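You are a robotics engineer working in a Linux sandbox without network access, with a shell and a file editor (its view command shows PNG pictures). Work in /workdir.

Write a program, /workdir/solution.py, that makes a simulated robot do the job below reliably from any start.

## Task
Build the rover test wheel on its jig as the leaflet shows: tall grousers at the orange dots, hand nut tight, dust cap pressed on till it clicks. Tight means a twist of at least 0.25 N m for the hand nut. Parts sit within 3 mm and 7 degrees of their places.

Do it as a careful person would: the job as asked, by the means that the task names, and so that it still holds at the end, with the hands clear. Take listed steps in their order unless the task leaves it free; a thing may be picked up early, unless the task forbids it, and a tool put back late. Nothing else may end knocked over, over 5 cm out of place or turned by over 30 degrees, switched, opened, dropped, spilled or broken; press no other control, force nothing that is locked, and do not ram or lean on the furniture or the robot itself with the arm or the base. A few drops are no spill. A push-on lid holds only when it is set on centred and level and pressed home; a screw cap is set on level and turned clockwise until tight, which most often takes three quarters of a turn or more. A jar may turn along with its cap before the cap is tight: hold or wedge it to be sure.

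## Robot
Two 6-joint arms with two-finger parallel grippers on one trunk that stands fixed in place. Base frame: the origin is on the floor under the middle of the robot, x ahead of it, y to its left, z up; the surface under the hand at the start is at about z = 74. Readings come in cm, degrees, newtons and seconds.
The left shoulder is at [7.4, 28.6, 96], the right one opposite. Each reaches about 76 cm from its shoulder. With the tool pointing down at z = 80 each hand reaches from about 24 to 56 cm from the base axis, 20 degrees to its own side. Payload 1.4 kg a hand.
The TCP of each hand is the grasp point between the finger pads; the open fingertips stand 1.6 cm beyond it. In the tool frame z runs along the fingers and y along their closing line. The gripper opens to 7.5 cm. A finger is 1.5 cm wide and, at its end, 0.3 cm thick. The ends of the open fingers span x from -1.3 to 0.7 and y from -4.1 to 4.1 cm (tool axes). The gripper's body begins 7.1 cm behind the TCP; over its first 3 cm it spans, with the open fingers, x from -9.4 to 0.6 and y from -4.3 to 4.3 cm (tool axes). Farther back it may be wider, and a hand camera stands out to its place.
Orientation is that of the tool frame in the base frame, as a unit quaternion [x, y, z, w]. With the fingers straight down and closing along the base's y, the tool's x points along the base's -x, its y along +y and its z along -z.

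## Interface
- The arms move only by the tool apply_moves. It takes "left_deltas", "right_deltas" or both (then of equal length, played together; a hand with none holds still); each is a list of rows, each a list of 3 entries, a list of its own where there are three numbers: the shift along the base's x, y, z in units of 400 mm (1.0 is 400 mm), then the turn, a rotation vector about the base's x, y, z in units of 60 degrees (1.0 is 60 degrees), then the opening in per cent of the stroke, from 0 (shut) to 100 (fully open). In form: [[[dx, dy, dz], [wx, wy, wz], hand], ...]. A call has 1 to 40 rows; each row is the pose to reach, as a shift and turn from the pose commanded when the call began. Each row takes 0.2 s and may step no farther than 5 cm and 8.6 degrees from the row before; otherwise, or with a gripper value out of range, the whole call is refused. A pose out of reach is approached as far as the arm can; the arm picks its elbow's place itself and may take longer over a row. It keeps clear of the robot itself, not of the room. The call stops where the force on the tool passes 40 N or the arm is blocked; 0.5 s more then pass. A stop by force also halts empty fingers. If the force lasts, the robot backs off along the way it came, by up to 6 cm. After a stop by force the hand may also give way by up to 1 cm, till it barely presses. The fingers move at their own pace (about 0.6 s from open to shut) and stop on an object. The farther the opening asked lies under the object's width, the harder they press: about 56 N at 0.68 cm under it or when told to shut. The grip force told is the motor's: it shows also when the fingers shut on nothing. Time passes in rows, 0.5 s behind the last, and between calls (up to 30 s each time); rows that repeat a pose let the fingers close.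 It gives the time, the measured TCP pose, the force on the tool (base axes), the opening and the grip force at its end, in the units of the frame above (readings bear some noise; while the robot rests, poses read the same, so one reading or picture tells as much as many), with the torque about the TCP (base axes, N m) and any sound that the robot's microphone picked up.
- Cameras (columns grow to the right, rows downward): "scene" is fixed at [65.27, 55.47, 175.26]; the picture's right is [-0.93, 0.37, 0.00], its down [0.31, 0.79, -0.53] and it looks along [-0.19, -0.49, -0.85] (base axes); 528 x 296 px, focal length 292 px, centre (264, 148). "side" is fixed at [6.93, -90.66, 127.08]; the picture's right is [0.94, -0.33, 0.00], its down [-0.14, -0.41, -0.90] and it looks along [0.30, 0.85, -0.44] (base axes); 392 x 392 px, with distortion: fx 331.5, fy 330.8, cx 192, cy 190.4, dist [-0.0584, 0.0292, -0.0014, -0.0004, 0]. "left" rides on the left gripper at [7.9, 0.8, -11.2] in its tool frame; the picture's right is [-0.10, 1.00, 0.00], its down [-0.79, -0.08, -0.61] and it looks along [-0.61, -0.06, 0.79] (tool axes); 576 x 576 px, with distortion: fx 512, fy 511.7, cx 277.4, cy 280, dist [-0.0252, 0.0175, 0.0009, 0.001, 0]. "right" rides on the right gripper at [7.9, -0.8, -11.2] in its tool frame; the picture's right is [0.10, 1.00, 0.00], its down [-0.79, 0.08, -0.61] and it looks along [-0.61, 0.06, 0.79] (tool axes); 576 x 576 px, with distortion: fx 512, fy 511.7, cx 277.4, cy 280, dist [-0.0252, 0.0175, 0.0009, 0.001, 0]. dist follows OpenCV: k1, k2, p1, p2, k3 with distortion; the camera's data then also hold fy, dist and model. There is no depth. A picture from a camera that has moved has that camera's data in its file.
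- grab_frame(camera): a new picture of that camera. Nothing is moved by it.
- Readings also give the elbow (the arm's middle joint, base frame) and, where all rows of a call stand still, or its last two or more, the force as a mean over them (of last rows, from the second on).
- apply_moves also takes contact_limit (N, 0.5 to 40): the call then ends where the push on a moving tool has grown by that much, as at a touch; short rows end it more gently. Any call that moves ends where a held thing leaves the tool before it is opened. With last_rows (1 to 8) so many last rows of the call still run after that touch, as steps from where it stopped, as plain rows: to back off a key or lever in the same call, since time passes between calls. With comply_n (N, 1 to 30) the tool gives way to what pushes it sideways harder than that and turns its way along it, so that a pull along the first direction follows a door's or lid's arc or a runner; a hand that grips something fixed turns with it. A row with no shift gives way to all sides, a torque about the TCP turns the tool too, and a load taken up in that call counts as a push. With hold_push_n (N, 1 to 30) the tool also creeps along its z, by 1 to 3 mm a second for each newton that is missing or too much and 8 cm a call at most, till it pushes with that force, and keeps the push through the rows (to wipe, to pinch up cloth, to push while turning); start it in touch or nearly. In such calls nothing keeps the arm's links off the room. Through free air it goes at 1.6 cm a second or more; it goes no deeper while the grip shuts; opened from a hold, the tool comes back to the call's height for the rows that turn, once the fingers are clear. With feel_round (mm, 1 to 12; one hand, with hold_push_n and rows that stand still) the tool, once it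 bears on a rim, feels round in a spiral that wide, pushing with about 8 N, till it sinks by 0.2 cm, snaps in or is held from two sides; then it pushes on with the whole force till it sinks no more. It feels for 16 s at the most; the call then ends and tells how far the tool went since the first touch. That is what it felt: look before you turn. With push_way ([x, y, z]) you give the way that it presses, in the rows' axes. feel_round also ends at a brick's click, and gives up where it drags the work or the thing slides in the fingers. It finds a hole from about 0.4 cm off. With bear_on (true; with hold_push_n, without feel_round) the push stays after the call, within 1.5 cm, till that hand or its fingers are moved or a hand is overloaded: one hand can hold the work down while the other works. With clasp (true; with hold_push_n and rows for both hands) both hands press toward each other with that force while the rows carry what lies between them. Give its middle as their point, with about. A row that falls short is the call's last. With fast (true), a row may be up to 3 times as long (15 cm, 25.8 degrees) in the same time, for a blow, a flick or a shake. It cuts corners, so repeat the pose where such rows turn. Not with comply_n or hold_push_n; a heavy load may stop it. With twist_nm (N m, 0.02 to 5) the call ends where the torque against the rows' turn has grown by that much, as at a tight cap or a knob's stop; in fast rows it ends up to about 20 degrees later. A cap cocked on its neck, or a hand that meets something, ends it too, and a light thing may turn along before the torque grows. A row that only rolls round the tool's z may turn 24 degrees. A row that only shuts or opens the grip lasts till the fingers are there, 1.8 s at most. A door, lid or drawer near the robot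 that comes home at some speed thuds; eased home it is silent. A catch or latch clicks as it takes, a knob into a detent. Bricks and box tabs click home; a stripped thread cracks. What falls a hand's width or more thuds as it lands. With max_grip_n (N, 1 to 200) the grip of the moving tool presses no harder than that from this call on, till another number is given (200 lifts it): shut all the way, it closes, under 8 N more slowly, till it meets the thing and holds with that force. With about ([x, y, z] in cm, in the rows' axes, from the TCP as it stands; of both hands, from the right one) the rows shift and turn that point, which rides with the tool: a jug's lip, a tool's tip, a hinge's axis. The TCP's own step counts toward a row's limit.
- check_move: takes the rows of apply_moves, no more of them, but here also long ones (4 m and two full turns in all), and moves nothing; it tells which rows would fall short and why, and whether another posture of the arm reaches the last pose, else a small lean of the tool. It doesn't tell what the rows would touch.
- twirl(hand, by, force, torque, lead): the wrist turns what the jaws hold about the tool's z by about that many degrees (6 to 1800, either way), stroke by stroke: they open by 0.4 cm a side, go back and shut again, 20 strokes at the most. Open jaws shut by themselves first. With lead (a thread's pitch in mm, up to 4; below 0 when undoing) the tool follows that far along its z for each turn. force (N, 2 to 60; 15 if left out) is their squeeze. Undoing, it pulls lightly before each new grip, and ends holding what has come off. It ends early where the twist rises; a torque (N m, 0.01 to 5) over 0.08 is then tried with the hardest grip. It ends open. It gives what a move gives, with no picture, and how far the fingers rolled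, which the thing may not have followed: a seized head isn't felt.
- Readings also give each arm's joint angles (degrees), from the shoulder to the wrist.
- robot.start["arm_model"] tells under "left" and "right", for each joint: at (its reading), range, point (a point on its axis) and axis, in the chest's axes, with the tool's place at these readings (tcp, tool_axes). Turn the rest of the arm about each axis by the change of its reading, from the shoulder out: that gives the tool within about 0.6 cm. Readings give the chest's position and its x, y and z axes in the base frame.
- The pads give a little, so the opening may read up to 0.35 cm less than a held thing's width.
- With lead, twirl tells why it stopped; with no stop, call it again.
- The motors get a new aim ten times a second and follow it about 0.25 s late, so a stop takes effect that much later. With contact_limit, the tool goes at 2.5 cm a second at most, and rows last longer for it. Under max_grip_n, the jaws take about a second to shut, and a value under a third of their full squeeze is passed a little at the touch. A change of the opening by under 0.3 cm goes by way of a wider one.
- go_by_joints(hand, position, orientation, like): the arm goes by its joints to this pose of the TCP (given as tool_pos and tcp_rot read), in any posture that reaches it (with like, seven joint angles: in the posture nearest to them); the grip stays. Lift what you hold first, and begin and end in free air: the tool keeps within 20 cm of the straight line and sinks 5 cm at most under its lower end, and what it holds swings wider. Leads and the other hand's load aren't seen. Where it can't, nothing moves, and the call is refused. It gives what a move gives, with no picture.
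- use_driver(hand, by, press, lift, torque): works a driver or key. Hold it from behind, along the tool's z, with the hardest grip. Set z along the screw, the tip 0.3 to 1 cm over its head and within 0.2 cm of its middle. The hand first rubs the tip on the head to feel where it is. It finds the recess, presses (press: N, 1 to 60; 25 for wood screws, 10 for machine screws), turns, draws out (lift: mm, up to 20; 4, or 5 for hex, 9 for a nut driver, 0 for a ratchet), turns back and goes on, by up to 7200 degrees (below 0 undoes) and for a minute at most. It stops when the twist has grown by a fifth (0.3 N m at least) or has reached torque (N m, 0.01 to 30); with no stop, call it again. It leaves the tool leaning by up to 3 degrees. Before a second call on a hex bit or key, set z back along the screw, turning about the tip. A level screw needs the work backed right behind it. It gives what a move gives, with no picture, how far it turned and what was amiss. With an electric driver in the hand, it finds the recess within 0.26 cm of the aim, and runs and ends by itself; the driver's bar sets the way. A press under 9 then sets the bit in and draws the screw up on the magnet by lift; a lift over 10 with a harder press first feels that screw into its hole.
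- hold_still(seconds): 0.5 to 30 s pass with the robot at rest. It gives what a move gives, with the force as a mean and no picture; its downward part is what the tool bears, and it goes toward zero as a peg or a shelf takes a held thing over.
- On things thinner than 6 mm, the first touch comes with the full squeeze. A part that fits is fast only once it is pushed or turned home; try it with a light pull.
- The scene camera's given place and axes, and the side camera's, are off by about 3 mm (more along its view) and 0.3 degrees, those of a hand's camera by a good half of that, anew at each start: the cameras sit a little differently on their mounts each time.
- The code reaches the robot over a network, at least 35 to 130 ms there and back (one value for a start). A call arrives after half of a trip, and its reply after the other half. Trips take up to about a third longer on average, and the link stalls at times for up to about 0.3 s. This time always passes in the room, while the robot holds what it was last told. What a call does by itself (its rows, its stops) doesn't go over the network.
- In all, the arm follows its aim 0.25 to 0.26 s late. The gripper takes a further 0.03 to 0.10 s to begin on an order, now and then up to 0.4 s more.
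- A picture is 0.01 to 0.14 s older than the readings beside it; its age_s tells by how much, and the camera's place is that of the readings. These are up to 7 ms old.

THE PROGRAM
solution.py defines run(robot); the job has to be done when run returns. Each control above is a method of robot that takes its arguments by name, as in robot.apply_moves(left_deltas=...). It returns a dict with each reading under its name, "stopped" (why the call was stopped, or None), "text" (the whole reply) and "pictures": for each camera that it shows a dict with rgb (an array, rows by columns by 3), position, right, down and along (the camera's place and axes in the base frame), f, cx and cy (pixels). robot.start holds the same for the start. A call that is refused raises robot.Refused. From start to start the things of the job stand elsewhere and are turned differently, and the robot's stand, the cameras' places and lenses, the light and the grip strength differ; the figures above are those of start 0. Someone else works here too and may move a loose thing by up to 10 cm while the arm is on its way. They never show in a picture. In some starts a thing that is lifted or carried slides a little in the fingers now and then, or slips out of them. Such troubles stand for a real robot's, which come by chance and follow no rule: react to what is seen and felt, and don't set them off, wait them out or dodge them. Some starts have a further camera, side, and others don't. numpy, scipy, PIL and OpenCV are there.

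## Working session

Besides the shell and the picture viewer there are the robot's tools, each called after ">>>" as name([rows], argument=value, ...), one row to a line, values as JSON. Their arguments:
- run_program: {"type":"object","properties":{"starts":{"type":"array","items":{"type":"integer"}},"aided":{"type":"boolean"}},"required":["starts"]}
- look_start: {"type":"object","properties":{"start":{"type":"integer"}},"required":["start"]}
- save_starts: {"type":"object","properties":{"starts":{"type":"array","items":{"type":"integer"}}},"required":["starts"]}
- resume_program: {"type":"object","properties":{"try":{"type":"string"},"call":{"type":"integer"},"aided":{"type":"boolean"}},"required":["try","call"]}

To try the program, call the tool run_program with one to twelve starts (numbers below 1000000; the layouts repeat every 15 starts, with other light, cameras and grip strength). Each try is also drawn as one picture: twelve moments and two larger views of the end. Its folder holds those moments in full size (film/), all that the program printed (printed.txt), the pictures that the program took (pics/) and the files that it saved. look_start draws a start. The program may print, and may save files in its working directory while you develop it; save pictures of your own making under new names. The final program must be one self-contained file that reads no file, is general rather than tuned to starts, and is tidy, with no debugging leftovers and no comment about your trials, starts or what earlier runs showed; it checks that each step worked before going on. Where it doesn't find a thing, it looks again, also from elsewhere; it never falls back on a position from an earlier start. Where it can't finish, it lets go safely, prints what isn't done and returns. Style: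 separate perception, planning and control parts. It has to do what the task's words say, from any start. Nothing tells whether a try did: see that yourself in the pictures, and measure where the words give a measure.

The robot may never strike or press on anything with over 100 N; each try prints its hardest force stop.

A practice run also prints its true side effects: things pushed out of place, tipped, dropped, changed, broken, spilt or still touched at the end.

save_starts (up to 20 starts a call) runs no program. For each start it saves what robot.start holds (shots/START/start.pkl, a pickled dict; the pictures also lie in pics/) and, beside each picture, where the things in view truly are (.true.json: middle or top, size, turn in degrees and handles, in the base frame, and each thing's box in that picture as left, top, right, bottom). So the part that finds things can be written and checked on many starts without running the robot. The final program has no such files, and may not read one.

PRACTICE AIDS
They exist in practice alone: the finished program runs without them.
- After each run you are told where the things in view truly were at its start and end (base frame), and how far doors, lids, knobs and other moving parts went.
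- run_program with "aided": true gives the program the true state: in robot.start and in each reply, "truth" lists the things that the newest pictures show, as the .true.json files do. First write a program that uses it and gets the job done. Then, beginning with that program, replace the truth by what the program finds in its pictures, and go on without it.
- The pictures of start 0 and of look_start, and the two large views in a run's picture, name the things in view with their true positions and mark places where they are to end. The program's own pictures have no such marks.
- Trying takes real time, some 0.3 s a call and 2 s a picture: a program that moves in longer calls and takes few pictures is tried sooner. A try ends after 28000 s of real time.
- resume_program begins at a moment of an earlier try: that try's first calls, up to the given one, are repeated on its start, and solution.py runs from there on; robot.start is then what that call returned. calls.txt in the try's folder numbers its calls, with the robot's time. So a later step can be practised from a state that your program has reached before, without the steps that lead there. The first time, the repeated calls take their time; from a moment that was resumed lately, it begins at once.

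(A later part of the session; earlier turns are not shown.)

>>> run_program(starts=[45,46,47,48,50,52,54,55,57,59], aided=true)

```text
start 45: the program ran to its end; ended at 1292 s after 581 calls; force stops 0; side effects: none; picture: runs/027_start45/film.png
truly, at the start (base frame, cm): hub spacer middle [29.5, -0.6, 75.8], turned -131.0 degrees; wheel drum middle [46.6, 38.4, 78.0], turned -111.0 degrees; tall grouser middle [26.5, 8.8, 77.8], turned -94.0 degrees; short grouser middle [32.4, -12.1, 77.8], turned 113.0 degrees; tall grouser middle [35.7, 17.1, 77.8], turned 169.0 degrees; short grouser middle [32.6, -19.2, 77.8], turned -139.0 degrees; tall grouser middle [23.0, 22.8, 76.8], turned 69.0 degrees; short grouser middle [29.7, -22.8, 77.8], turned -180.0 degrees; tall grouser middle [31.6, 25.6, 77.8], turned -67.0 degrees; short grouser middle [24.0, -26.2, 77.8], turned -171.0 degrees; tall grouser middle [32.3, 33.1, 77.8], turned -7.0 degrees; short grouser middle [32.9, -37.7, 77.8], turned -88.0 degrees; wheel cover middle [47.0, -36.3, 75.8], turned -90.0 degrees; thick washer middle [53.0, -20.3, 76.3], turned -90.0 degrees; hand nut middle [41.3, -20.1, 75.9], turned 11.0 degrees; dust cap middle [38.0, 11.7, 75.8], turned 94.0 degrees
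truly, at the end (base frame, cm): wheel drum middle [45.5, -1.8, 80.6], turned -163.0 degrees; short grouser middle [36.5, -1.6, 80.7], turned 179.0 degrees; tall grouser middle [38.0, 3.9, 80.7], turned 143.0 degrees; short grouser middle [47.1, -16.0, 75.5], turned 90.0 degrees; short grouser middle [42.6, -10.3, 80.7], turned -109.0 degrees; tall grouser middle [37.7, -7.2, 80.7], turned -145.0 degrees; wheel cover middle [45.5, -1.8, 84.4], turned -19.0 degrees; thick washer middle [45.4, -1.8, 85.5], turned -139.0 degrees; hand nut middle [45.5, -1.8, 86.7], turned -84.0 degrees
GIVE UP the short grouser does not get to its place
GIVE UP no dust cap is to be found
Not done: 1 x short grouser not fitted; 1 x dust cap not fitted.

start 46: the program ran to its end; ended at 1552 s after 699 calls; force stops 1, the hardest at 40 N; side effects: none; picture: runs/027_start46/film.png
truly, at the start (base frame, cm): hub spacer middle [65.1, 22.5, 75.8], turned 98.0 degrees; wheel drum middle [49.8, 50.8, 78.0], turned 166.0 degrees; tall grouser middle [32.8, 19.5, 76.8], turned -86.0 degrees; short grouser middle [36.4, -2.8, 77.8], turned -18.0 degrees; tall grouser middle [39.2, 23.7, 77.8], turned -180.0 degrees; short grouser middle [37.6, -7.9, 77.8], turned 101.0 degrees; tall grouser middle [45.1, 25.8, 77.8], turned -75.0 degrees; short grouser middle [39.7, -12.8, 77.8], turned -180.0 degrees; tall grouser middle [43.8, 33.0, 77.8], turned -116.0 degrees; short grouser middle [31.0, -21.5, 74.5], turned -70.0 degrees; tall grouser middle [34.7, 45.5, 77.8], turned -90.0 degrees; short grouser middle [40.6, -27.6, 77.8], turned 23.0 degrees; wheel cover middle [53.3, -33.7, 75.8], turned 99.0 degrees; thick washer middle [63.0, -10.3, 76.3], turned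 -90.0 degrees; hand nut middle [56.1, -14.8, 75.9], turned 18.0 degrees; dust cap middle [51.0, 22.7, 75.8], turned 172.0 degrees
truly, at the end (base frame, cm): hub spacer middle [55.5, 8.3, 79.8], turned -161.0 degrees; wheel drum middle [55.5, 8.2, 80.6], turned 124.0 degrees; tall grouser middle [65.0, 7.9, 80.7], turned -2.0 degrees; short grouser middle [63.0, 13.3, 80.7], turned 34.0 degrees; tall grouser middle [58.8, 17.1, 80.7], turned 70.0 degrees; short grouser middle [53.0, 16.9, 80.7], turned 107.0 degrees; short grouser middle [52.4, -0.3, 80.7], turned -111.0 degrees; tall grouser middle [48.1, 14.0, 80.7], turned 142.0 degrees; short grouser middle [62.6, 2.7, 80.7], turned -39.0 degrees; tall grouser middle [47.7, 3.0, 80.7], turned -146.0 degrees; short grouser middle [46.5, 8.5, 80.7], turned 178.0 degrees; wheel cover middle [55.5, 8.3, 84.4], turned 125.0 degrees; thick washer middle [55.4, 8.3, 85.4], turned -80.0 degrees; hand nut middle [55.5, 8.2, 86.7], turned -100.0 degrees; dust cap middle [55.5, 8.2, 88.7], turned -156.0 degrees
GIVE UP no tall grouser is to be found
Not done: 1 x tall grouser not fitted.

start 47: the program ran to its end; ended at 1694 s after 753 calls; force stops 0; side effects: none; picture: runs/027_start47/film.png
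truly, at the start (base frame, cm): hub spacer middle [62.8, 8.4, 75.8], turned 105.0 degrees; wheel drum middle [54.7, 32.1, 78.0], turned 92.0 degrees; tall grouser middle [41.0, -2.5, 77.8], turned -68.0 degrees; short grouser middle [41.5, -9.8, 77.8], turned 28.0 degrees; tall grouser middle [35.1, 3.9, 77.8], turned 90.0 degrees; short grouser middle [46.9, -24.2, 77.8], turned 25.0 degrees; tall grouser middle [47.0, 10.3, 77.8], turned -31.0 degrees; short grouser middle [43.8, -28.3, 77.8], turned -111.0 degrees; tall grouser middle [47.0, 18.0, 77.8], turned -57.0 degrees; short grouser middle [34.4, -30.4, 77.8], turned -61.0 degrees; tall grouser middle [37.2, 23.9, 77.8], turned 85.0 degrees; short grouser middle [33.8, -38.8, 77.8], turned 163.0 degrees; wheel cover middle [57.5, -46.2, 75.8], turned -24.0 degrees; thick washer middle [63.0, -25.3, 76.3], turned -90.0 degrees; hand nut middle [53.4, -24.0, 75.9], turned 162.0 degrees; dust cap middle [52.2, 16.7, 75.8], turned 107.0 degrees
truly, at the end (base frame, cm): hub spacer middle [55.4, -6.8, 79.8], turned 95.0 degrees; wheel drum middle [55.5, -6.8, 80.6], turned 52.0 degrees; tall grouser middle [58.0, -15.9, 80.7], turned -74.0 degrees; short grouser middle [55.5, -1.8, 77.4], turned 116.0 degrees; tall grouser middle [58.8, 2.1, 80.7], turned 70.0 degrees; short grouser middle [53.1, 1.9, 80.7], turned 106.0 degrees; tall grouser middle [48.1, -0.9, 80.7], turned 142.0 degrees; short grouser middle [62.6, -12.3, 80.7], turned -38.0 degrees; tall grouser middle [47.6, -12.0, 80.7], turned -146.0 degrees; short grouser middle [52.4, -15.2, 80.7], turned -110.0 degrees; tall grouser middle [64.9, -7.2, 80.7], turned -2.0 degrees; short grouser middle [46.5, -6.4, 80.7], turned 178.0 degrees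; wheel cover middle [55.5, -6.8, 84.4], turned 53.0 degrees; thick washer middle [55.4, -6.7, 85.4], turned -139.0 degrees; hand nut middle [55.5, -6.8, 86.7], turned -33.0 degrees; dust cap middle [55.5, -6.8, 88.7], turned 96.0 degrees
GIVE UP no short grouser is to be found
Not done: 1 x short grouser not fitted.

start 48: the program ran to its end; ended at 1509 s after 627 calls; force stops 0; side effects: none; picture: runs/027_start48/film.png
truly, at the start (base frame, cm): hub spacer middle [30.5, -3.4, 75.8], turned -103.0 degrees; wheel drum middle [42.0, 36.3, 78.0], turned 2.0 degrees; tall grouser middle [27.9, 5.2, 77.8], turned -136.0 degrees; short grouser middle [20.7, -18.0, 74.5], turned -89.0 degrees; tall grouser middle [32.8, 11.9, 77.8], turned 62.0 degrees; short grouser middle [20.7, -28.9, 74.5], turned -44.0 degrees; tall grouser middle [26.7, 13.7, 77.8], turned -29.0 degrees; short grouser middle [24.5, -32.0, 77.8], turned -69.0 degrees; tall grouser middle [35.1, 19.8, 77.8], turned 39.0 degrees; short grouser middle [22.5, -36.7, 76.8], turned 45.0 degrees; tall grouser middle [26.5, 27.5, 77.8], turned 57.0 degrees; short grouser middle [29.2, -42.6, 77.8], turned 176.0 degrees; wheel cover middle [44.7, -40.7, 75.8], turned 169.0 degrees; thick washer middle [53.0, -25.3, 76.3], turned -90.0 degrees; hand nut middle [37.1, -24.0, 75.9], turned 164.0 degrees; dust cap middle [39.9, 14.5, 75.8], turned 24.0 degrees
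truly, at the end (base frame, cm): hub spacer middle [45.4, -6.8, 79.8], turned -132.0 degrees; wheel drum middle [45.5, -6.8, 80.6], turned -19.0 degrees; tall grouser middle [37.8, -12.2, 80.7], turned -145.0 degrees; short grouser middle [42.9, 1.9, 80.7], turned 107.0 degrees; tall grouser middle [48.3, -15.8, 80.7], turned -73.0 degrees; short grouser middle [52.9, -1.6, 80.7], turned 36.0 degrees; tall grouser middle [55.0, -6.9, 80.7], turned -1.0 degrees; short grouser middle [42.6, -15.3, 80.7], turned -109.0 degrees; tall grouser middle [48.7, 2.1, 80.7], turned 71.0 degrees; short grouser middle [36.5, -6.7, 80.7], turned -179.0 degrees; tall grouser middle [38.0, -1.1, 80.7], turned 143.0 degrees; short grouser middle [52.7, -12.2, 80.7], turned -37.0 degrees; wheel cover middle [45.5, -6.8, 84.4], turned -163.0 degrees; thick washer middle [45.5, -6.7, 85.4], turned 165.0 degrees; hand nut middle [45.5, -6.8, 86.7], turned 103.0 degrees; dust cap middle [45.5, -6.8, 88.7], turned -125.0 degrees
The wheel is built: the hand nut bore 0.67 N m and the dust cap clicked.

start 50: the program ran to its end; ended at 1548 s after 635 calls; force stops 0; side effects: none; picture: runs/027_start50/film.png
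truly, at the start (base frame, cm): hub spacer middle [29.7, 35.5, 75.8], turned -125.0 degrees; wheel drum middle [50.1, 39.4, 78.0], turned 10.0 degrees; tall grouser middle [34.1, 1.4, 77.8], turned -105.0 degrees; short grouser middle [33.9, -6.7, 77.8], turned 44.0 degrees; tall grouser middle [33.4, 14.7, 77.8], turned -125.0 degrees; short grouser middle [38.1, -16.6, 77.8], turned 113.0 degrees; tall grouser middle [25.4, 21.5, 75.5], turned 151.0 degrees; short grouser middle [32.3, -20.3, 77.8], turned 171.0 degrees; tall grouser middle [38.8, 20.7, 77.8], turned 155.0 degrees; short grouser middle [32.1, -25.8, 77.8], turned -139.0 degrees; tall grouser middle [30.6, 26.5, 77.8], turned -168.0 degrees; short grouser middle [32.3, -38.5, 77.8], turned -34.0 degrees; wheel cover middle [49.9, -38.1, 75.8], turned -54.0 degrees; thick washer middle [58.0, -20.3, 76.3], turned -90.0 degrees; hand nut middle [48.8, -17.6, 75.9], turned 24.0 degrees; dust cap middle [40.9, 16.3, 75.8], turned 15.0 degrees
truly, at the end (base frame, cm): hub spacer middle [50.5, -1.7, 79.8], turned 139.0 degrees; wheel drum middle [50.5, -1.8, 80.6], turned -20.0 degrees; tall grouser middle [53.1, -10.9, 80.7], turned -74.0 degrees; short grouser middle [58.0, 3.3, 80.7], turned 34.0 degrees; tall grouser middle [42.7, -7.0, 80.7], turned -146.0 degrees; short grouser middle [48.1, 6.9, 80.7], turned 106.0 degrees; tall grouser middle [53.7, 7.1, 80.7], turned 70.0 degrees; short grouser middle [57.6, -7.4, 80.7], turned -39.0 degrees; tall grouser middle [60.0, -2.1, 80.7], turned -2.0 degrees; short grouser middle [41.5, -1.5, 80.7], turned 178.0 degrees; tall grouser middle [43.1, 4.1, 80.7], turned 142.0 degrees; short grouser middle [47.4, -10.2, 80.7], turned -110.0 degrees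; wheel cover middle [50.5, -1.8, 84.4], turned -20.0 degrees; thick washer middle [50.4, -1.7, 85.4], turned -152.0 degrees; hand nut middle [50.5, -1.8, 86.7], turned -119.0 degrees; dust cap middle [50.5, -1.8, 88.7], turned 54.0 degrees
The wheel is built: the hand nut bore 0.61 N m and the dust cap clicked.

start 52: the program ran to its end; ended at 1573 s after 684 calls; force stops 0; side effects: none; picture: runs/027_start52/film.png
truly, at the start (base frame, cm): hub spacer middle [57.2, 24.4, 75.8], turned 74.0 degrees; wheel drum middle [52.0, 42.7, 78.0], turned -90.0 degrees; tall grouser middle [44.7, 21.3, 77.8], turned -128.0 degrees; short grouser middle [26.2, 1.8, 74.5], turned 49.0 degrees; tall grouser middle [31.9, 24.6, 77.8], turned -1.0 degrees; short grouser middle [32.9, -3.9, 77.8], turned 129.0 degrees; tall grouser middle [39.9, 29.1, 77.8], turned 121.0 degrees; short grouser middle [39.0, -17.3, 77.8], turned -73.0 degrees; tall grouser middle [29.6, 33.5, 77.8], turned -59.0 degrees; short grouser middle [31.4, -21.3, 77.8], turned -16.0 degrees; tall grouser middle [36.4, 43.3, 77.8], turned -24.0 degrees; short grouser middle [38.6, -28.0, 77.8], turned 14.0 degrees; wheel cover middle [53.3, -29.6, 75.8], turned -75.0 degrees; thick washer middle [58.0, -10.3, 76.3], turned -90.0 degrees; hand nut middle [46.4, -11.9, 75.9], turned -24.0 degrees; dust cap middle [48.9, 26.4, 75.8], turned 177.0 degrees
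truly, at the end (base frame, cm): hub spacer middle [50.5, 8.3, 79.8], turned 46.0 degrees; wheel drum middle [50.5, 8.2, 80.6], turned -164.0 degrees; tall grouser middle [43.1, 14.1, 80.7], turned 142.0 degrees; short grouser middle [57.6, 2.7, 80.7], turned -39.0 degrees; tall grouser middle [53.1, -0.9, 80.7], turned -74.0 degrees; short grouser middle [48.0, 16.9, 80.7], turned 106.0 degrees; tall grouser middle [53.8, 17.1, 80.7], turned 70.0 degrees; short grouser middle [47.4, -0.2, 80.7], turned -110.0 degrees; tall grouser middle [59.9, 7.9, 80.7], turned -2.0 degrees; short grouser middle [58.0, 13.3, 80.7], turned 34.0 degrees; tall grouser middle [42.6, 3.0, 80.7], turned -146.0 degrees; short grouser middle [41.5, 8.6, 80.7], turned 178.0 degrees; wheel cover middle [50.5, 8.2, 84.4], turned -17.0 degrees; thick washer middle [56.3, -1.8, 75.3], turned 129.0 degrees; hand nut middle [50.5, 8.2, 86.7], turned -28.0 degrees; dust cap middle [50.5, 8.2, 88.7], turned -143.0 degrees
GIVE UP the washer does not get to its place
Not done: 1 x washer not fitted.

start 54: the program ran to its end; ended at 1209 s after 553 calls; force stops 0; side effects: none; picture: runs/027_start54/film.png
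truly, at the start (base frame, cm): hub spacer middle [57.1, 26.5, 75.8], turned 109.0 degrees; wheel drum middle [51.8, 46.3, 78.0], turned -19.0 degrees; tall grouser middle [36.5, 12.3, 77.8], turned 96.0 degrees; short grouser middle [29.4, -3.5, 77.8], turned -7.0 degrees; tall grouser middle [40.8, 20.2, 77.8], turned -168.0 degrees; short grouser middle [40.8, -8.7, 77.8], turned -82.0 degrees; tall grouser middle [39.9, 24.1, 77.8], turned 128.0 degrees; short grouser middle [30.8, -10.6, 77.8], turned 81.0 degrees; tall grouser middle [32.7, 32.0, 77.8], turned 162.0 degrees; short grouser middle [25.4, -17.2, 74.5], turned -72.0 degrees; tall grouser middle [37.6, 37.7, 77.8], turned 18.0 degrees; short grouser middle [39.7, -16.8, 77.8], turned 127.0 degrees; wheel cover middle [54.2, -30.8, 75.8], turned -91.0 degrees; thick washer middle [58.0, -10.3, 76.3], turned -90.0 degrees; hand nut middle [51.5, -13.1, 75.9], turned -171.0 degrees; dust cap middle [46.3, 28.4, 75.8], turned -85.0 degrees
truly, at the end (base frame, cm): hub spacer middle [50.5, 8.3, 79.8], turned 18.0 degrees; wheel drum middle [50.5, 8.2, 80.6], turned -93.0 degrees; tall grouser middle [53.9, 17.1, 80.7], turned 69.0 degrees; short grouser middle [58.0, 13.2, 80.7], turned 35.0 degrees; tall grouser middle [47.9, 12.4, 76.9], turned -35.0 degrees; short grouser middle [47.3, -0.2, 80.7], turned -111.0 degrees; tall grouser middle [43.2, 14.2, 80.7], turned 141.0 degrees; short grouser middle [48.1, 16.9, 80.7], turned 106.0 degrees; tall grouser middle [42.6, 3.1, 80.7], turned -147.0 degrees; short grouser middle [57.6, 2.6, 80.7], turned -39.0 degrees; tall grouser middle [60.0, 7.8, 80.7], turned -3.0 degrees; short grouser middle [41.5, 8.6, 80.7], turned 177.0 degrees; wheel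 cover middle [50.5, 8.2, 84.4], turned -19.0 degrees; thick washer middle [50.5, 8.3, 85.4], turned -66.0 degrees; hand nut middle [50.5, 8.2, 86.7], turned 133.0 degrees; dust cap middle [50.5, 8.2, 88.7], turned -41.0 degrees
GIVE UP no tall grouser is to be found
Not done: 1 x tall grouser not fitted.

start 55: the program ran to its end; ended at 1138 s after 522 calls; force stops 0; side effects: none; picture: runs/027_start55/film.png
truly, at the start (base frame, cm): hub spacer middle [56.1, 19.2, 75.8], turned -127.0 degrees; wheel drum middle [50.5, 36.8, 78.0], turned -51.0 degrees; tall grouser middle [37.8, 0.0, 77.8], turned -46.0 degrees; short grouser middle [36.3, -11.8, 77.8], turned -56.0 degrees; tall grouser middle [31.8, 9.4, 77.8], turned 94.0 degrees; short grouser middle [43.2, -19.2, 77.8], turned 163.0 degrees; tall grouser middle [43.1, 14.3, 77.8], turned -171.0 degrees; short grouser middle [25.3, -24.6, 75.0], turned 167.0 degrees; tall grouser middle [42.4, 21.8, 77.8], turned 31.0 degrees; short grouser middle [33.1, -31.9, 77.8], turned 27.0 degrees; tall grouser middle [34.4, 31.4, 77.8], turned 175.0 degrees; short grouser middle [32.2, -43.1, 77.8], turned 91.0 degrees; wheel cover middle [47.6, -50.3, 75.8], turned 152.0 degrees; thick washer middle [58.0, -25.3, 76.3], turned -90.0 degrees; hand nut middle [49.4, -20.7, 75.9], turned -31.0 degrees; dust cap middle [48.7, 15.5, 75.8], turned 15.0 degrees
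truly, at the end (base frame, cm): hub spacer middle [50.5, -6.7, 79.8], turned -130.0 degrees; wheel drum middle [50.5, -6.8, 80.6], turned -91.0 degrees; tall grouser middle [53.3, -15.8, 80.7], turned -73.0 degrees; short grouser middle [57.7, -12.3, 80.7], turned -37.0 degrees; tall grouser middle [42.7, -12.1, 80.7], turned -145.0 degrees; short grouser middle [41.5, -6.6, 80.7], turned 179.0 degrees; tall grouser middle [60.0, -7.0, 80.7], turned -1.0 degrees; short grouser middle [47.6, -15.3, 80.7], turned -109.0 degrees; tall grouser middle [53.7, 2.1, 80.7], turned 71.0 degrees; short grouser middle [48.0, 1.9, 80.7], turned 108.0 degrees; tall grouser middle [43.0, -1.1, 80.7], turned 143.0 degrees; short grouser middle [57.9, -1.6, 80.7], turned 35.0 degrees; wheel cover middle [50.5, -6.8, 84.4], turned -163.0 degrees; thick washer middle [50.5, -6.7, 85.4], turned -65.0 degrees; hand nut middle [50.5, -6.8, 86.7], turned -166.0 degrees; dust cap middle [50.5, -6.8, 88.7], turned -15.0 degrees
The wheel is built: the hand nut bore 0.65 N m and the dust cap clicked.

start 57: the program ran to its end; ended at 1348 s after 626 calls; force stops 0; side effects: none; picture: runs/027_start57/film.png
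truly, at the start (base frame, cm): hub spacer middle [38.4, 22.1, 75.8], turned 83.0 degrees; wheel drum middle [53.7, 38.3, 78.0], turned -90.0 degrees; tall grouser middle [31.5, 11.0, 77.8], turned -49.0 degrees; short grouser middle [35.7, 0.5, 77.8], turned -160.0 degrees; tall grouser middle [32.4, 23.9, 77.8], turned -50.0 degrees; short grouser middle [30.8, -15.8, 77.8], turned 130.0 degrees; tall grouser middle [39.1, 27.7, 77.8], turned 13.0 degrees; short grouser middle [29.9, -20.6, 77.8], turned -172.0 degrees; tall grouser middle [37.2, 32.2, 77.8], turned 9.0 degrees; short grouser middle [27.1, -25.3, 76.8], turned -179.0 degrees; tall grouser middle [40.4, 36.9, 77.8], turned 93.0 degrees; short grouser middle [31.7, -28.3, 77.8], turned -169.0 degrees; wheel cover middle [53.0, -36.5, 75.8], turned -160.0 degrees; thick washer middle [58.0, -15.3, 76.3], turned -90.0 degrees; hand nut middle [44.3, -16.8, 75.9], turned -4.0 degrees; dust cap middle [48.9, 24.2, 75.8], turned 55.0 degrees
truly, at the end (base frame, cm): hub spacer middle [50.6, 3.3, 79.8], turned 62.0 degrees; wheel drum middle [50.5, 3.2, 80.6], turned -163.0 degrees; tall grouser middle [53.3, -5.8, 80.7], turned -73.0 degrees; short grouser middle [41.5, 3.4, 80.7], turned 179.0 degrees; tall grouser middle [42.8, -2.2, 80.7], turned -145.0 degrees; short grouser middle [47.9, 11.8, 80.7], turned 108.0 degrees; tall grouser middle [43.0, 8.9, 80.7], turned 143.0 degrees; short grouser middle [47.6, -5.3, 80.7], turned -109.0 degrees; tall grouser middle [60.0, 3.1, 80.7], turned -1.0 degrees; short grouser middle [57.7, -2.2, 80.7], turned -37.0 degrees; tall grouser middle [53.6, 12.2, 80.7], turned 71.0 degrees; short grouser middle [57.9, 8.4, 80.7], turned 33.0 degrees; wheel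 cover middle [50.5, 3.2, 84.4], turned -92.0 degrees; thick washer middle [50.4, 3.3, 85.4], turned 54.0 degrees; hand nut middle [50.5, 3.2, 86.7], turned -72.0 degrees; dust cap middle [50.5, 3.2, 88.7], turned 41.0 degrees
The wheel is built: the hand nut bore 0.59 N m and the dust cap clicked.

start 59: the program ran to its end; ended at 1467 s after 683 calls; force stops 0; side effects: none; picture: runs/027_start59/film.png
truly, at the start (base frame, cm): hub spacer middle [51.5, 32.1, 75.8], turned 85.0 degrees; wheel drum middle [47.0, 47.7, 78.0], turned -90.0 degrees; tall grouser middle [27.5, 22.1, 77.8], turned -9.0 degrees; short grouser middle [29.1, 8.0, 77.8], turned -147.0 degrees; tall grouser middle [33.5, 31.3, 77.8], turned -74.0 degrees; short grouser middle [39.5, -1.4, 77.8], turned 14.0 degrees; tall grouser middle [29.2, 34.2, 77.8], turned 180.0 degrees; short grouser middle [36.9, -6.0, 77.8], turned 23.0 degrees; tall grouser middle [27.0, 38.5, 77.8], turned -70.0 degrees; short grouser middle [27.4, -10.1, 77.8], turned -100.0 degrees; tall grouser middle [26.2, 46.6, 77.8], turned -90.0 degrees; short grouser middle [34.5, -20.6, 77.8], turned -31.0 degrees; wheel cover middle [47.0, -21.3, 75.8], turned -90.0 degrees; thick washer middle [53.0, -5.3, 76.3], turned -90.0 degrees; hand nut middle [47.2, -5.3, 75.9], turned 92.0 degrees; dust cap middle [41.5, 31.2, 75.8], turned 90.0 degrees
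truly, at the end (base frame, cm): hub spacer middle [45.4, 13.2, 79.8], turned 60.0 degrees; wheel drum middle [45.5, 13.2, 80.6], turned -163.0 degrees; tall grouser middle [48.3, 4.2, 80.7], turned -73.0 degrees; short grouser middle [42.6, 4.7, 80.7], turned -109.0 degrees; tall grouser middle [37.8, 7.7, 80.7], turned -145.0 degrees; short grouser middle [42.2, 9.3, 77.4], turned 126.0 degrees; tall grouser middle [48.5, 22.1, 80.7], turned 71.0 degrees; short grouser middle [42.9, 21.8, 80.7], turned 108.0 degrees; tall grouser middle [55.0, 13.0, 80.7], turned -1.0 degrees; short grouser middle [36.5, 13.3, 80.7], turned 179.0 degrees; tall grouser middle [38.0, 18.9, 80.7], turned 143.0 degrees; short grouser middle [52.8, 7.8, 80.7], turned -37.0 degrees; wheel cover middle [45.5, 13.2, 84.4], turned -19.0 degrees; thick washer middle [45.4, 13.2, 85.5], turned -78.0 degrees; hand nut middle [45.5, 13.2, 86.7], turned -16.0 degrees; dust cap middle [45.5, 13.2, 88.7], turned 82.0 degrees
GIVE UP no short grouser is to be found
Not done: 1 x short grouser not fitted.
```

```bash
cd /workdir && wc -l src/*.py && for s in 45 46 52; do echo "=== $s"; grep "DROP\|TROUBLE\|GIVE UP\|STOP\|SHOVED" runs/027_start$s/notes.txt | cut -c1-220 | head -50; done
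```

```text
   164 src/a_geometry.py
   122 src/b_robot.py
   264 src/c_parts.py
   351 src/d_vision.py
   548 src/e_bench.py
   557 src/f_planning.py
   208 src/g_control.py
   633 src/h_task.py
  2847 total
=== 45
[158 t373 cpu103] DROP tall grouser 7 [50.23 10.84 91.69] jig [45.5  -1.73] [([45.6, 11.9, 75.5], 90)]
[158 t373 cpu103] TROUBLE injected
[172 t407 cpu112] DROP dust cap 5 [31.01  1.94 85.4 ] jig [45.51 -1.73] [([33.2, 5.3, 75.8], 0)]
[172 t407 cpu112] TROUBLE injected
[182 t438 cpu120]  SHOVED [2.85 4.94 0.  ] [-1.9, 0.0, 1.9]
[275 t612 cpu138] DROP short grouser 4 [ 36.81 -15.65  97.09] jig [45.49 -1.74] [([32.4, -12.1, 77.8], 0)]
[275 t612 cpu138] TROUBLE injected
[308 t682 cpu158] TROUBLE the short grouser has moved
[312 t691 cpu160] TROUBLE the short grouser has moved
[316 t704 cpu167] TROUBLE the short grouser has moved
[320 t711 cpu168] TROUBLE the short grouser has moved
[324 t724 cpu175] TROUBLE the short grouser has moved
[328 t733 cpu177] TROUBLE the short grouser has moved
[332 t745 cpu184] TROUBLE the short grouser has moved
[336 t752 cpu185] TROUBLE the short grouser has moved
[338 t755 cpu185] GIVE UP the short grouser does not get to its place
[364 t799 cpu190] DROP washer 1 [ 51.95 -15.34  87.3 ] jig [45.49 -1.74] [([52.9, -18.7, 76.2], 28)]
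[364 t799 cpu190] TROUBLE injected
[377 t828 cpu198] DROP washer 2 [ 51.08 -11.9   90.16] jig [45.49 -1.74] [([52.1, -13.9, 75.3], 0)]
[377 t828 cpu198] TROUBLE injected
[406 t881 cpu205] DROP hand nut 7 [ 47.78 -19.49  91.21] jig [45.49 -1.73] [([48.5, -21.6, 75.9], 0)]
[406 t881 cpu205] TROUBLE injected
[419 t902 cpu208] DROP hand nut 1 [ 48.69 -16.71  87.18] jig [45.49 -1.73] [([49.0, -19.6, 75.9], 0)]
[419 t902 cpu208] TROUBLE injected
[459 t1004 cpu214] STOP stopped in row 3 (right hand): the torque grew by the amount asked; the commanded pose is now the measured one []
[486 t1087 cpu215] STOP stopped in row 20 (right hand): the torque grew by the amount asked; the commanded pose is now the measured one []
[502 t1129 cpu215] STOP stopped in row 13 (right hand): the torque grew by the amount asked; the commanded pose is now the measured one []
[536 t1191 cpu219] DROP dust cap 6 [40.7   0.56 94.87] jig [45.49 -1.74] [([39.2, 0.1, 77.4], 90)]
[536 t1191 cpu219] TROUBLE injected
[580 t1289 cpu229] GIVE UP no dust cap is to be found
=== 46
[59 t183 cpu79] DROP hub spacer 1 [63.78 21.11 82.37] jig [55.47  8.23] [([65.0, 22.7, 75.8], 0)]
[59 t183 cpu79] TROUBLE injected
[72 t205 cpu81] DROP hub spacer 5 [58.59 12.43 93.86] jig [55.47  8.23] [([63.8, 19.8, 75.8], 180)]
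[72 t205 cpu81] TROUBLE injected
[157 t354 cpu100] DROP tall grouser 7 [48.38 18.63 91.46] jig [55.46  8.25] [([47.9, 18.5, 77.8], 0)]
[157 t354 cpu100] TROUBLE injected
[190 t424 cpu117] DROP tall grouser 6 [56.46 10.03 97.48] jig [55.46  8.25] [([51.6, 10.0, 76.9], 90)]
[190 t424 cpu117] TROUBLE injected
[232 t533 cpu144] TROUBLE the tall grouser is not where it was
[277 t658 cpu176] GIVE UP no tall grouser is to be found
[303 t705 cpu184] DROP short grouser 3 [40.48  1.84 89.82] jig [55.46  8.24] [([41.3, 4.7, 75.5], 90)]
[303 t705 cpu184] TROUBLE injected
[377 t840 cpu201] DROP short grouser 4 [ 42.04 -27.89  86.32] jig [55.45  8.26] [([41.5, -32.2, 75.5], 90)]
[377 t840 cpu201] TROUBLE injected
[386 t859 cpu205] STOP stopped in row 1 (right hand): the force on the tool passed its limit at 40 N (the readings are from after the stop); the commanded pose is now the measured one []
[386 t859 cpu205] TROUBLE the fingers missed the short grouser
[427 t953 cpu218] TROUBLE the fingers missed the short grouser
[513 t1120 cpu240] DROP hand nut 2 [57.69 -7.09 88.26] jig [55.45  8.25] [([57.6, -10.1, 75.9], 0)]
[513 t1120 cpu240] TROUBLE injected
[526 t1141 cpu243] DROP hand nut 3 [57.58 -0.6  90.67] jig [55.45  8.25] [([58.8, -3.2, 75.9], 0)]
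[526 t1141 cpu243] TROUBLE injected
[625 t1443 cpu263] STOP stopped in row 6 (left hand): the torque grew by the amount asked; the commanded pose is now the measured one []
[659 t1480 cpu265] DROP dust cap 1 [51.47 21.   87.55] jig [55.46  8.25] [([51.6, 22.9, 75.8], 0)]
[659 t1480 cpu265] TROUBLE injected
[672 t1501 cpu269] DROP dust cap 1 [51.85 21.7  87.16] jig [55.46  8.25] [([52.0, 23.0, 75.8], 0)]
[672 t1501 cpu269] TROUBLE injected
=== 52
[118 t285 cpu96] DROP tall grouser 3 [38.23 26.47 88.76] jig [50.4   8.25] [([31.9, 24.6, 77.8], 0)]
[118 t285 cpu96] TROUBLE injected
[178 t408 cpu125] DROP tall grouser 6 [46.81  8.2  97.53] jig [50.38  8.25] [([46.1, 11.2, 86.4], 0)]
[178 t408 cpu125] TROUBLE injected
[252 t581 cpu166] DROP short grouser 2 [ 43.81 -11.73  88.28] jig [50.38  8.25] [([43.0, -14.1, 77.8], 0)]
[252 t581 cpu166] TROUBLE injected
[352 t776 cpu190] DROP short grouser 6 [38.6  18.61 88.35] jig [50.38  8.25] [([40.7, 16.5, 75.5], 90)]
[352 t776 cpu190] TROUBLE injected
[361 t796 cpu193] TROUBLE the fingers missed the short grouser
[384 t844 cpu198] TROUBLE the fingers missed the short grouser
[445 t962 cpu212] DROP wheel cover 3 [ 52.76 -27.87  89.44] jig [50.38  8.25] [([53.5, -28.9, 75.8], 0)]
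[445 t962 cpu212] TROUBLE injected
[474 t1013 cpu219] DROP washer 4 [52.71  3.39 92.29] jig [50.38  8.25] [([56.3, -1.8, 75.3], 180)]
[474 t1013 cpu219] TROUBLE injected
[479 t1026 cpu229] TROUBLE no grip
[486 t1071 cpu259] TROUBLE no grip
[488 t1085 cpu268] TROUBLE no grip
[499 t1144 cpu302] TROUBLE no grip
[502 t1161 cpu303] GIVE UP the washer does not get to its place
[512 t1181 cpu304] DROP hand nut 1 [47.88 -6.98 87.34] jig [50.38  8.25] [([49.5, -6.4, 75.9], 0)]
[512 t1181 cpu304] TROUBLE injected
[526 t1226 cpu323] DROP hand nut 5 [50.22  3.1  94.29] jig [50.38  8.25] [([50.7, 0.2, 84.9], 0)]
[526 t1226 cpu323] TROUBLE injected
[556 t1291 cpu332] STOP stopped in row 4 (left hand): the torque grew by the amount asked; the commanded pose is now the measured one []
[574 t1332 cpu333] STOP stopped in row 4 (left hand): the torque grew by the amount asked; the commanded pose is now the measured one []
[610 t1443 cpu333] STOP stopped in row 19 (left hand): the torque grew by the amount asked; the commanded pose is now the measured one []
[620 t1460 cpu333] STOP stopped in row 18 (left hand): the torque grew by the amount asked; the commanded pose is now the measured one []
[648 t1505 cpu336] DROP dust cap 2 [50.52 19.78 89.03] jig [50.38  8.25] [([51.4, 21.7, 75.8], 0)]
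[648 t1505 cpu336] TROUBLE injected
[661 t1527 cpu339] DROP dust cap 2 [49.78 21.51 89.59] jig [50.38  8.25] [([51.5, 22.0, 75.8], 0)]
[661 t1527 cpu339] TROUBLE injected
```

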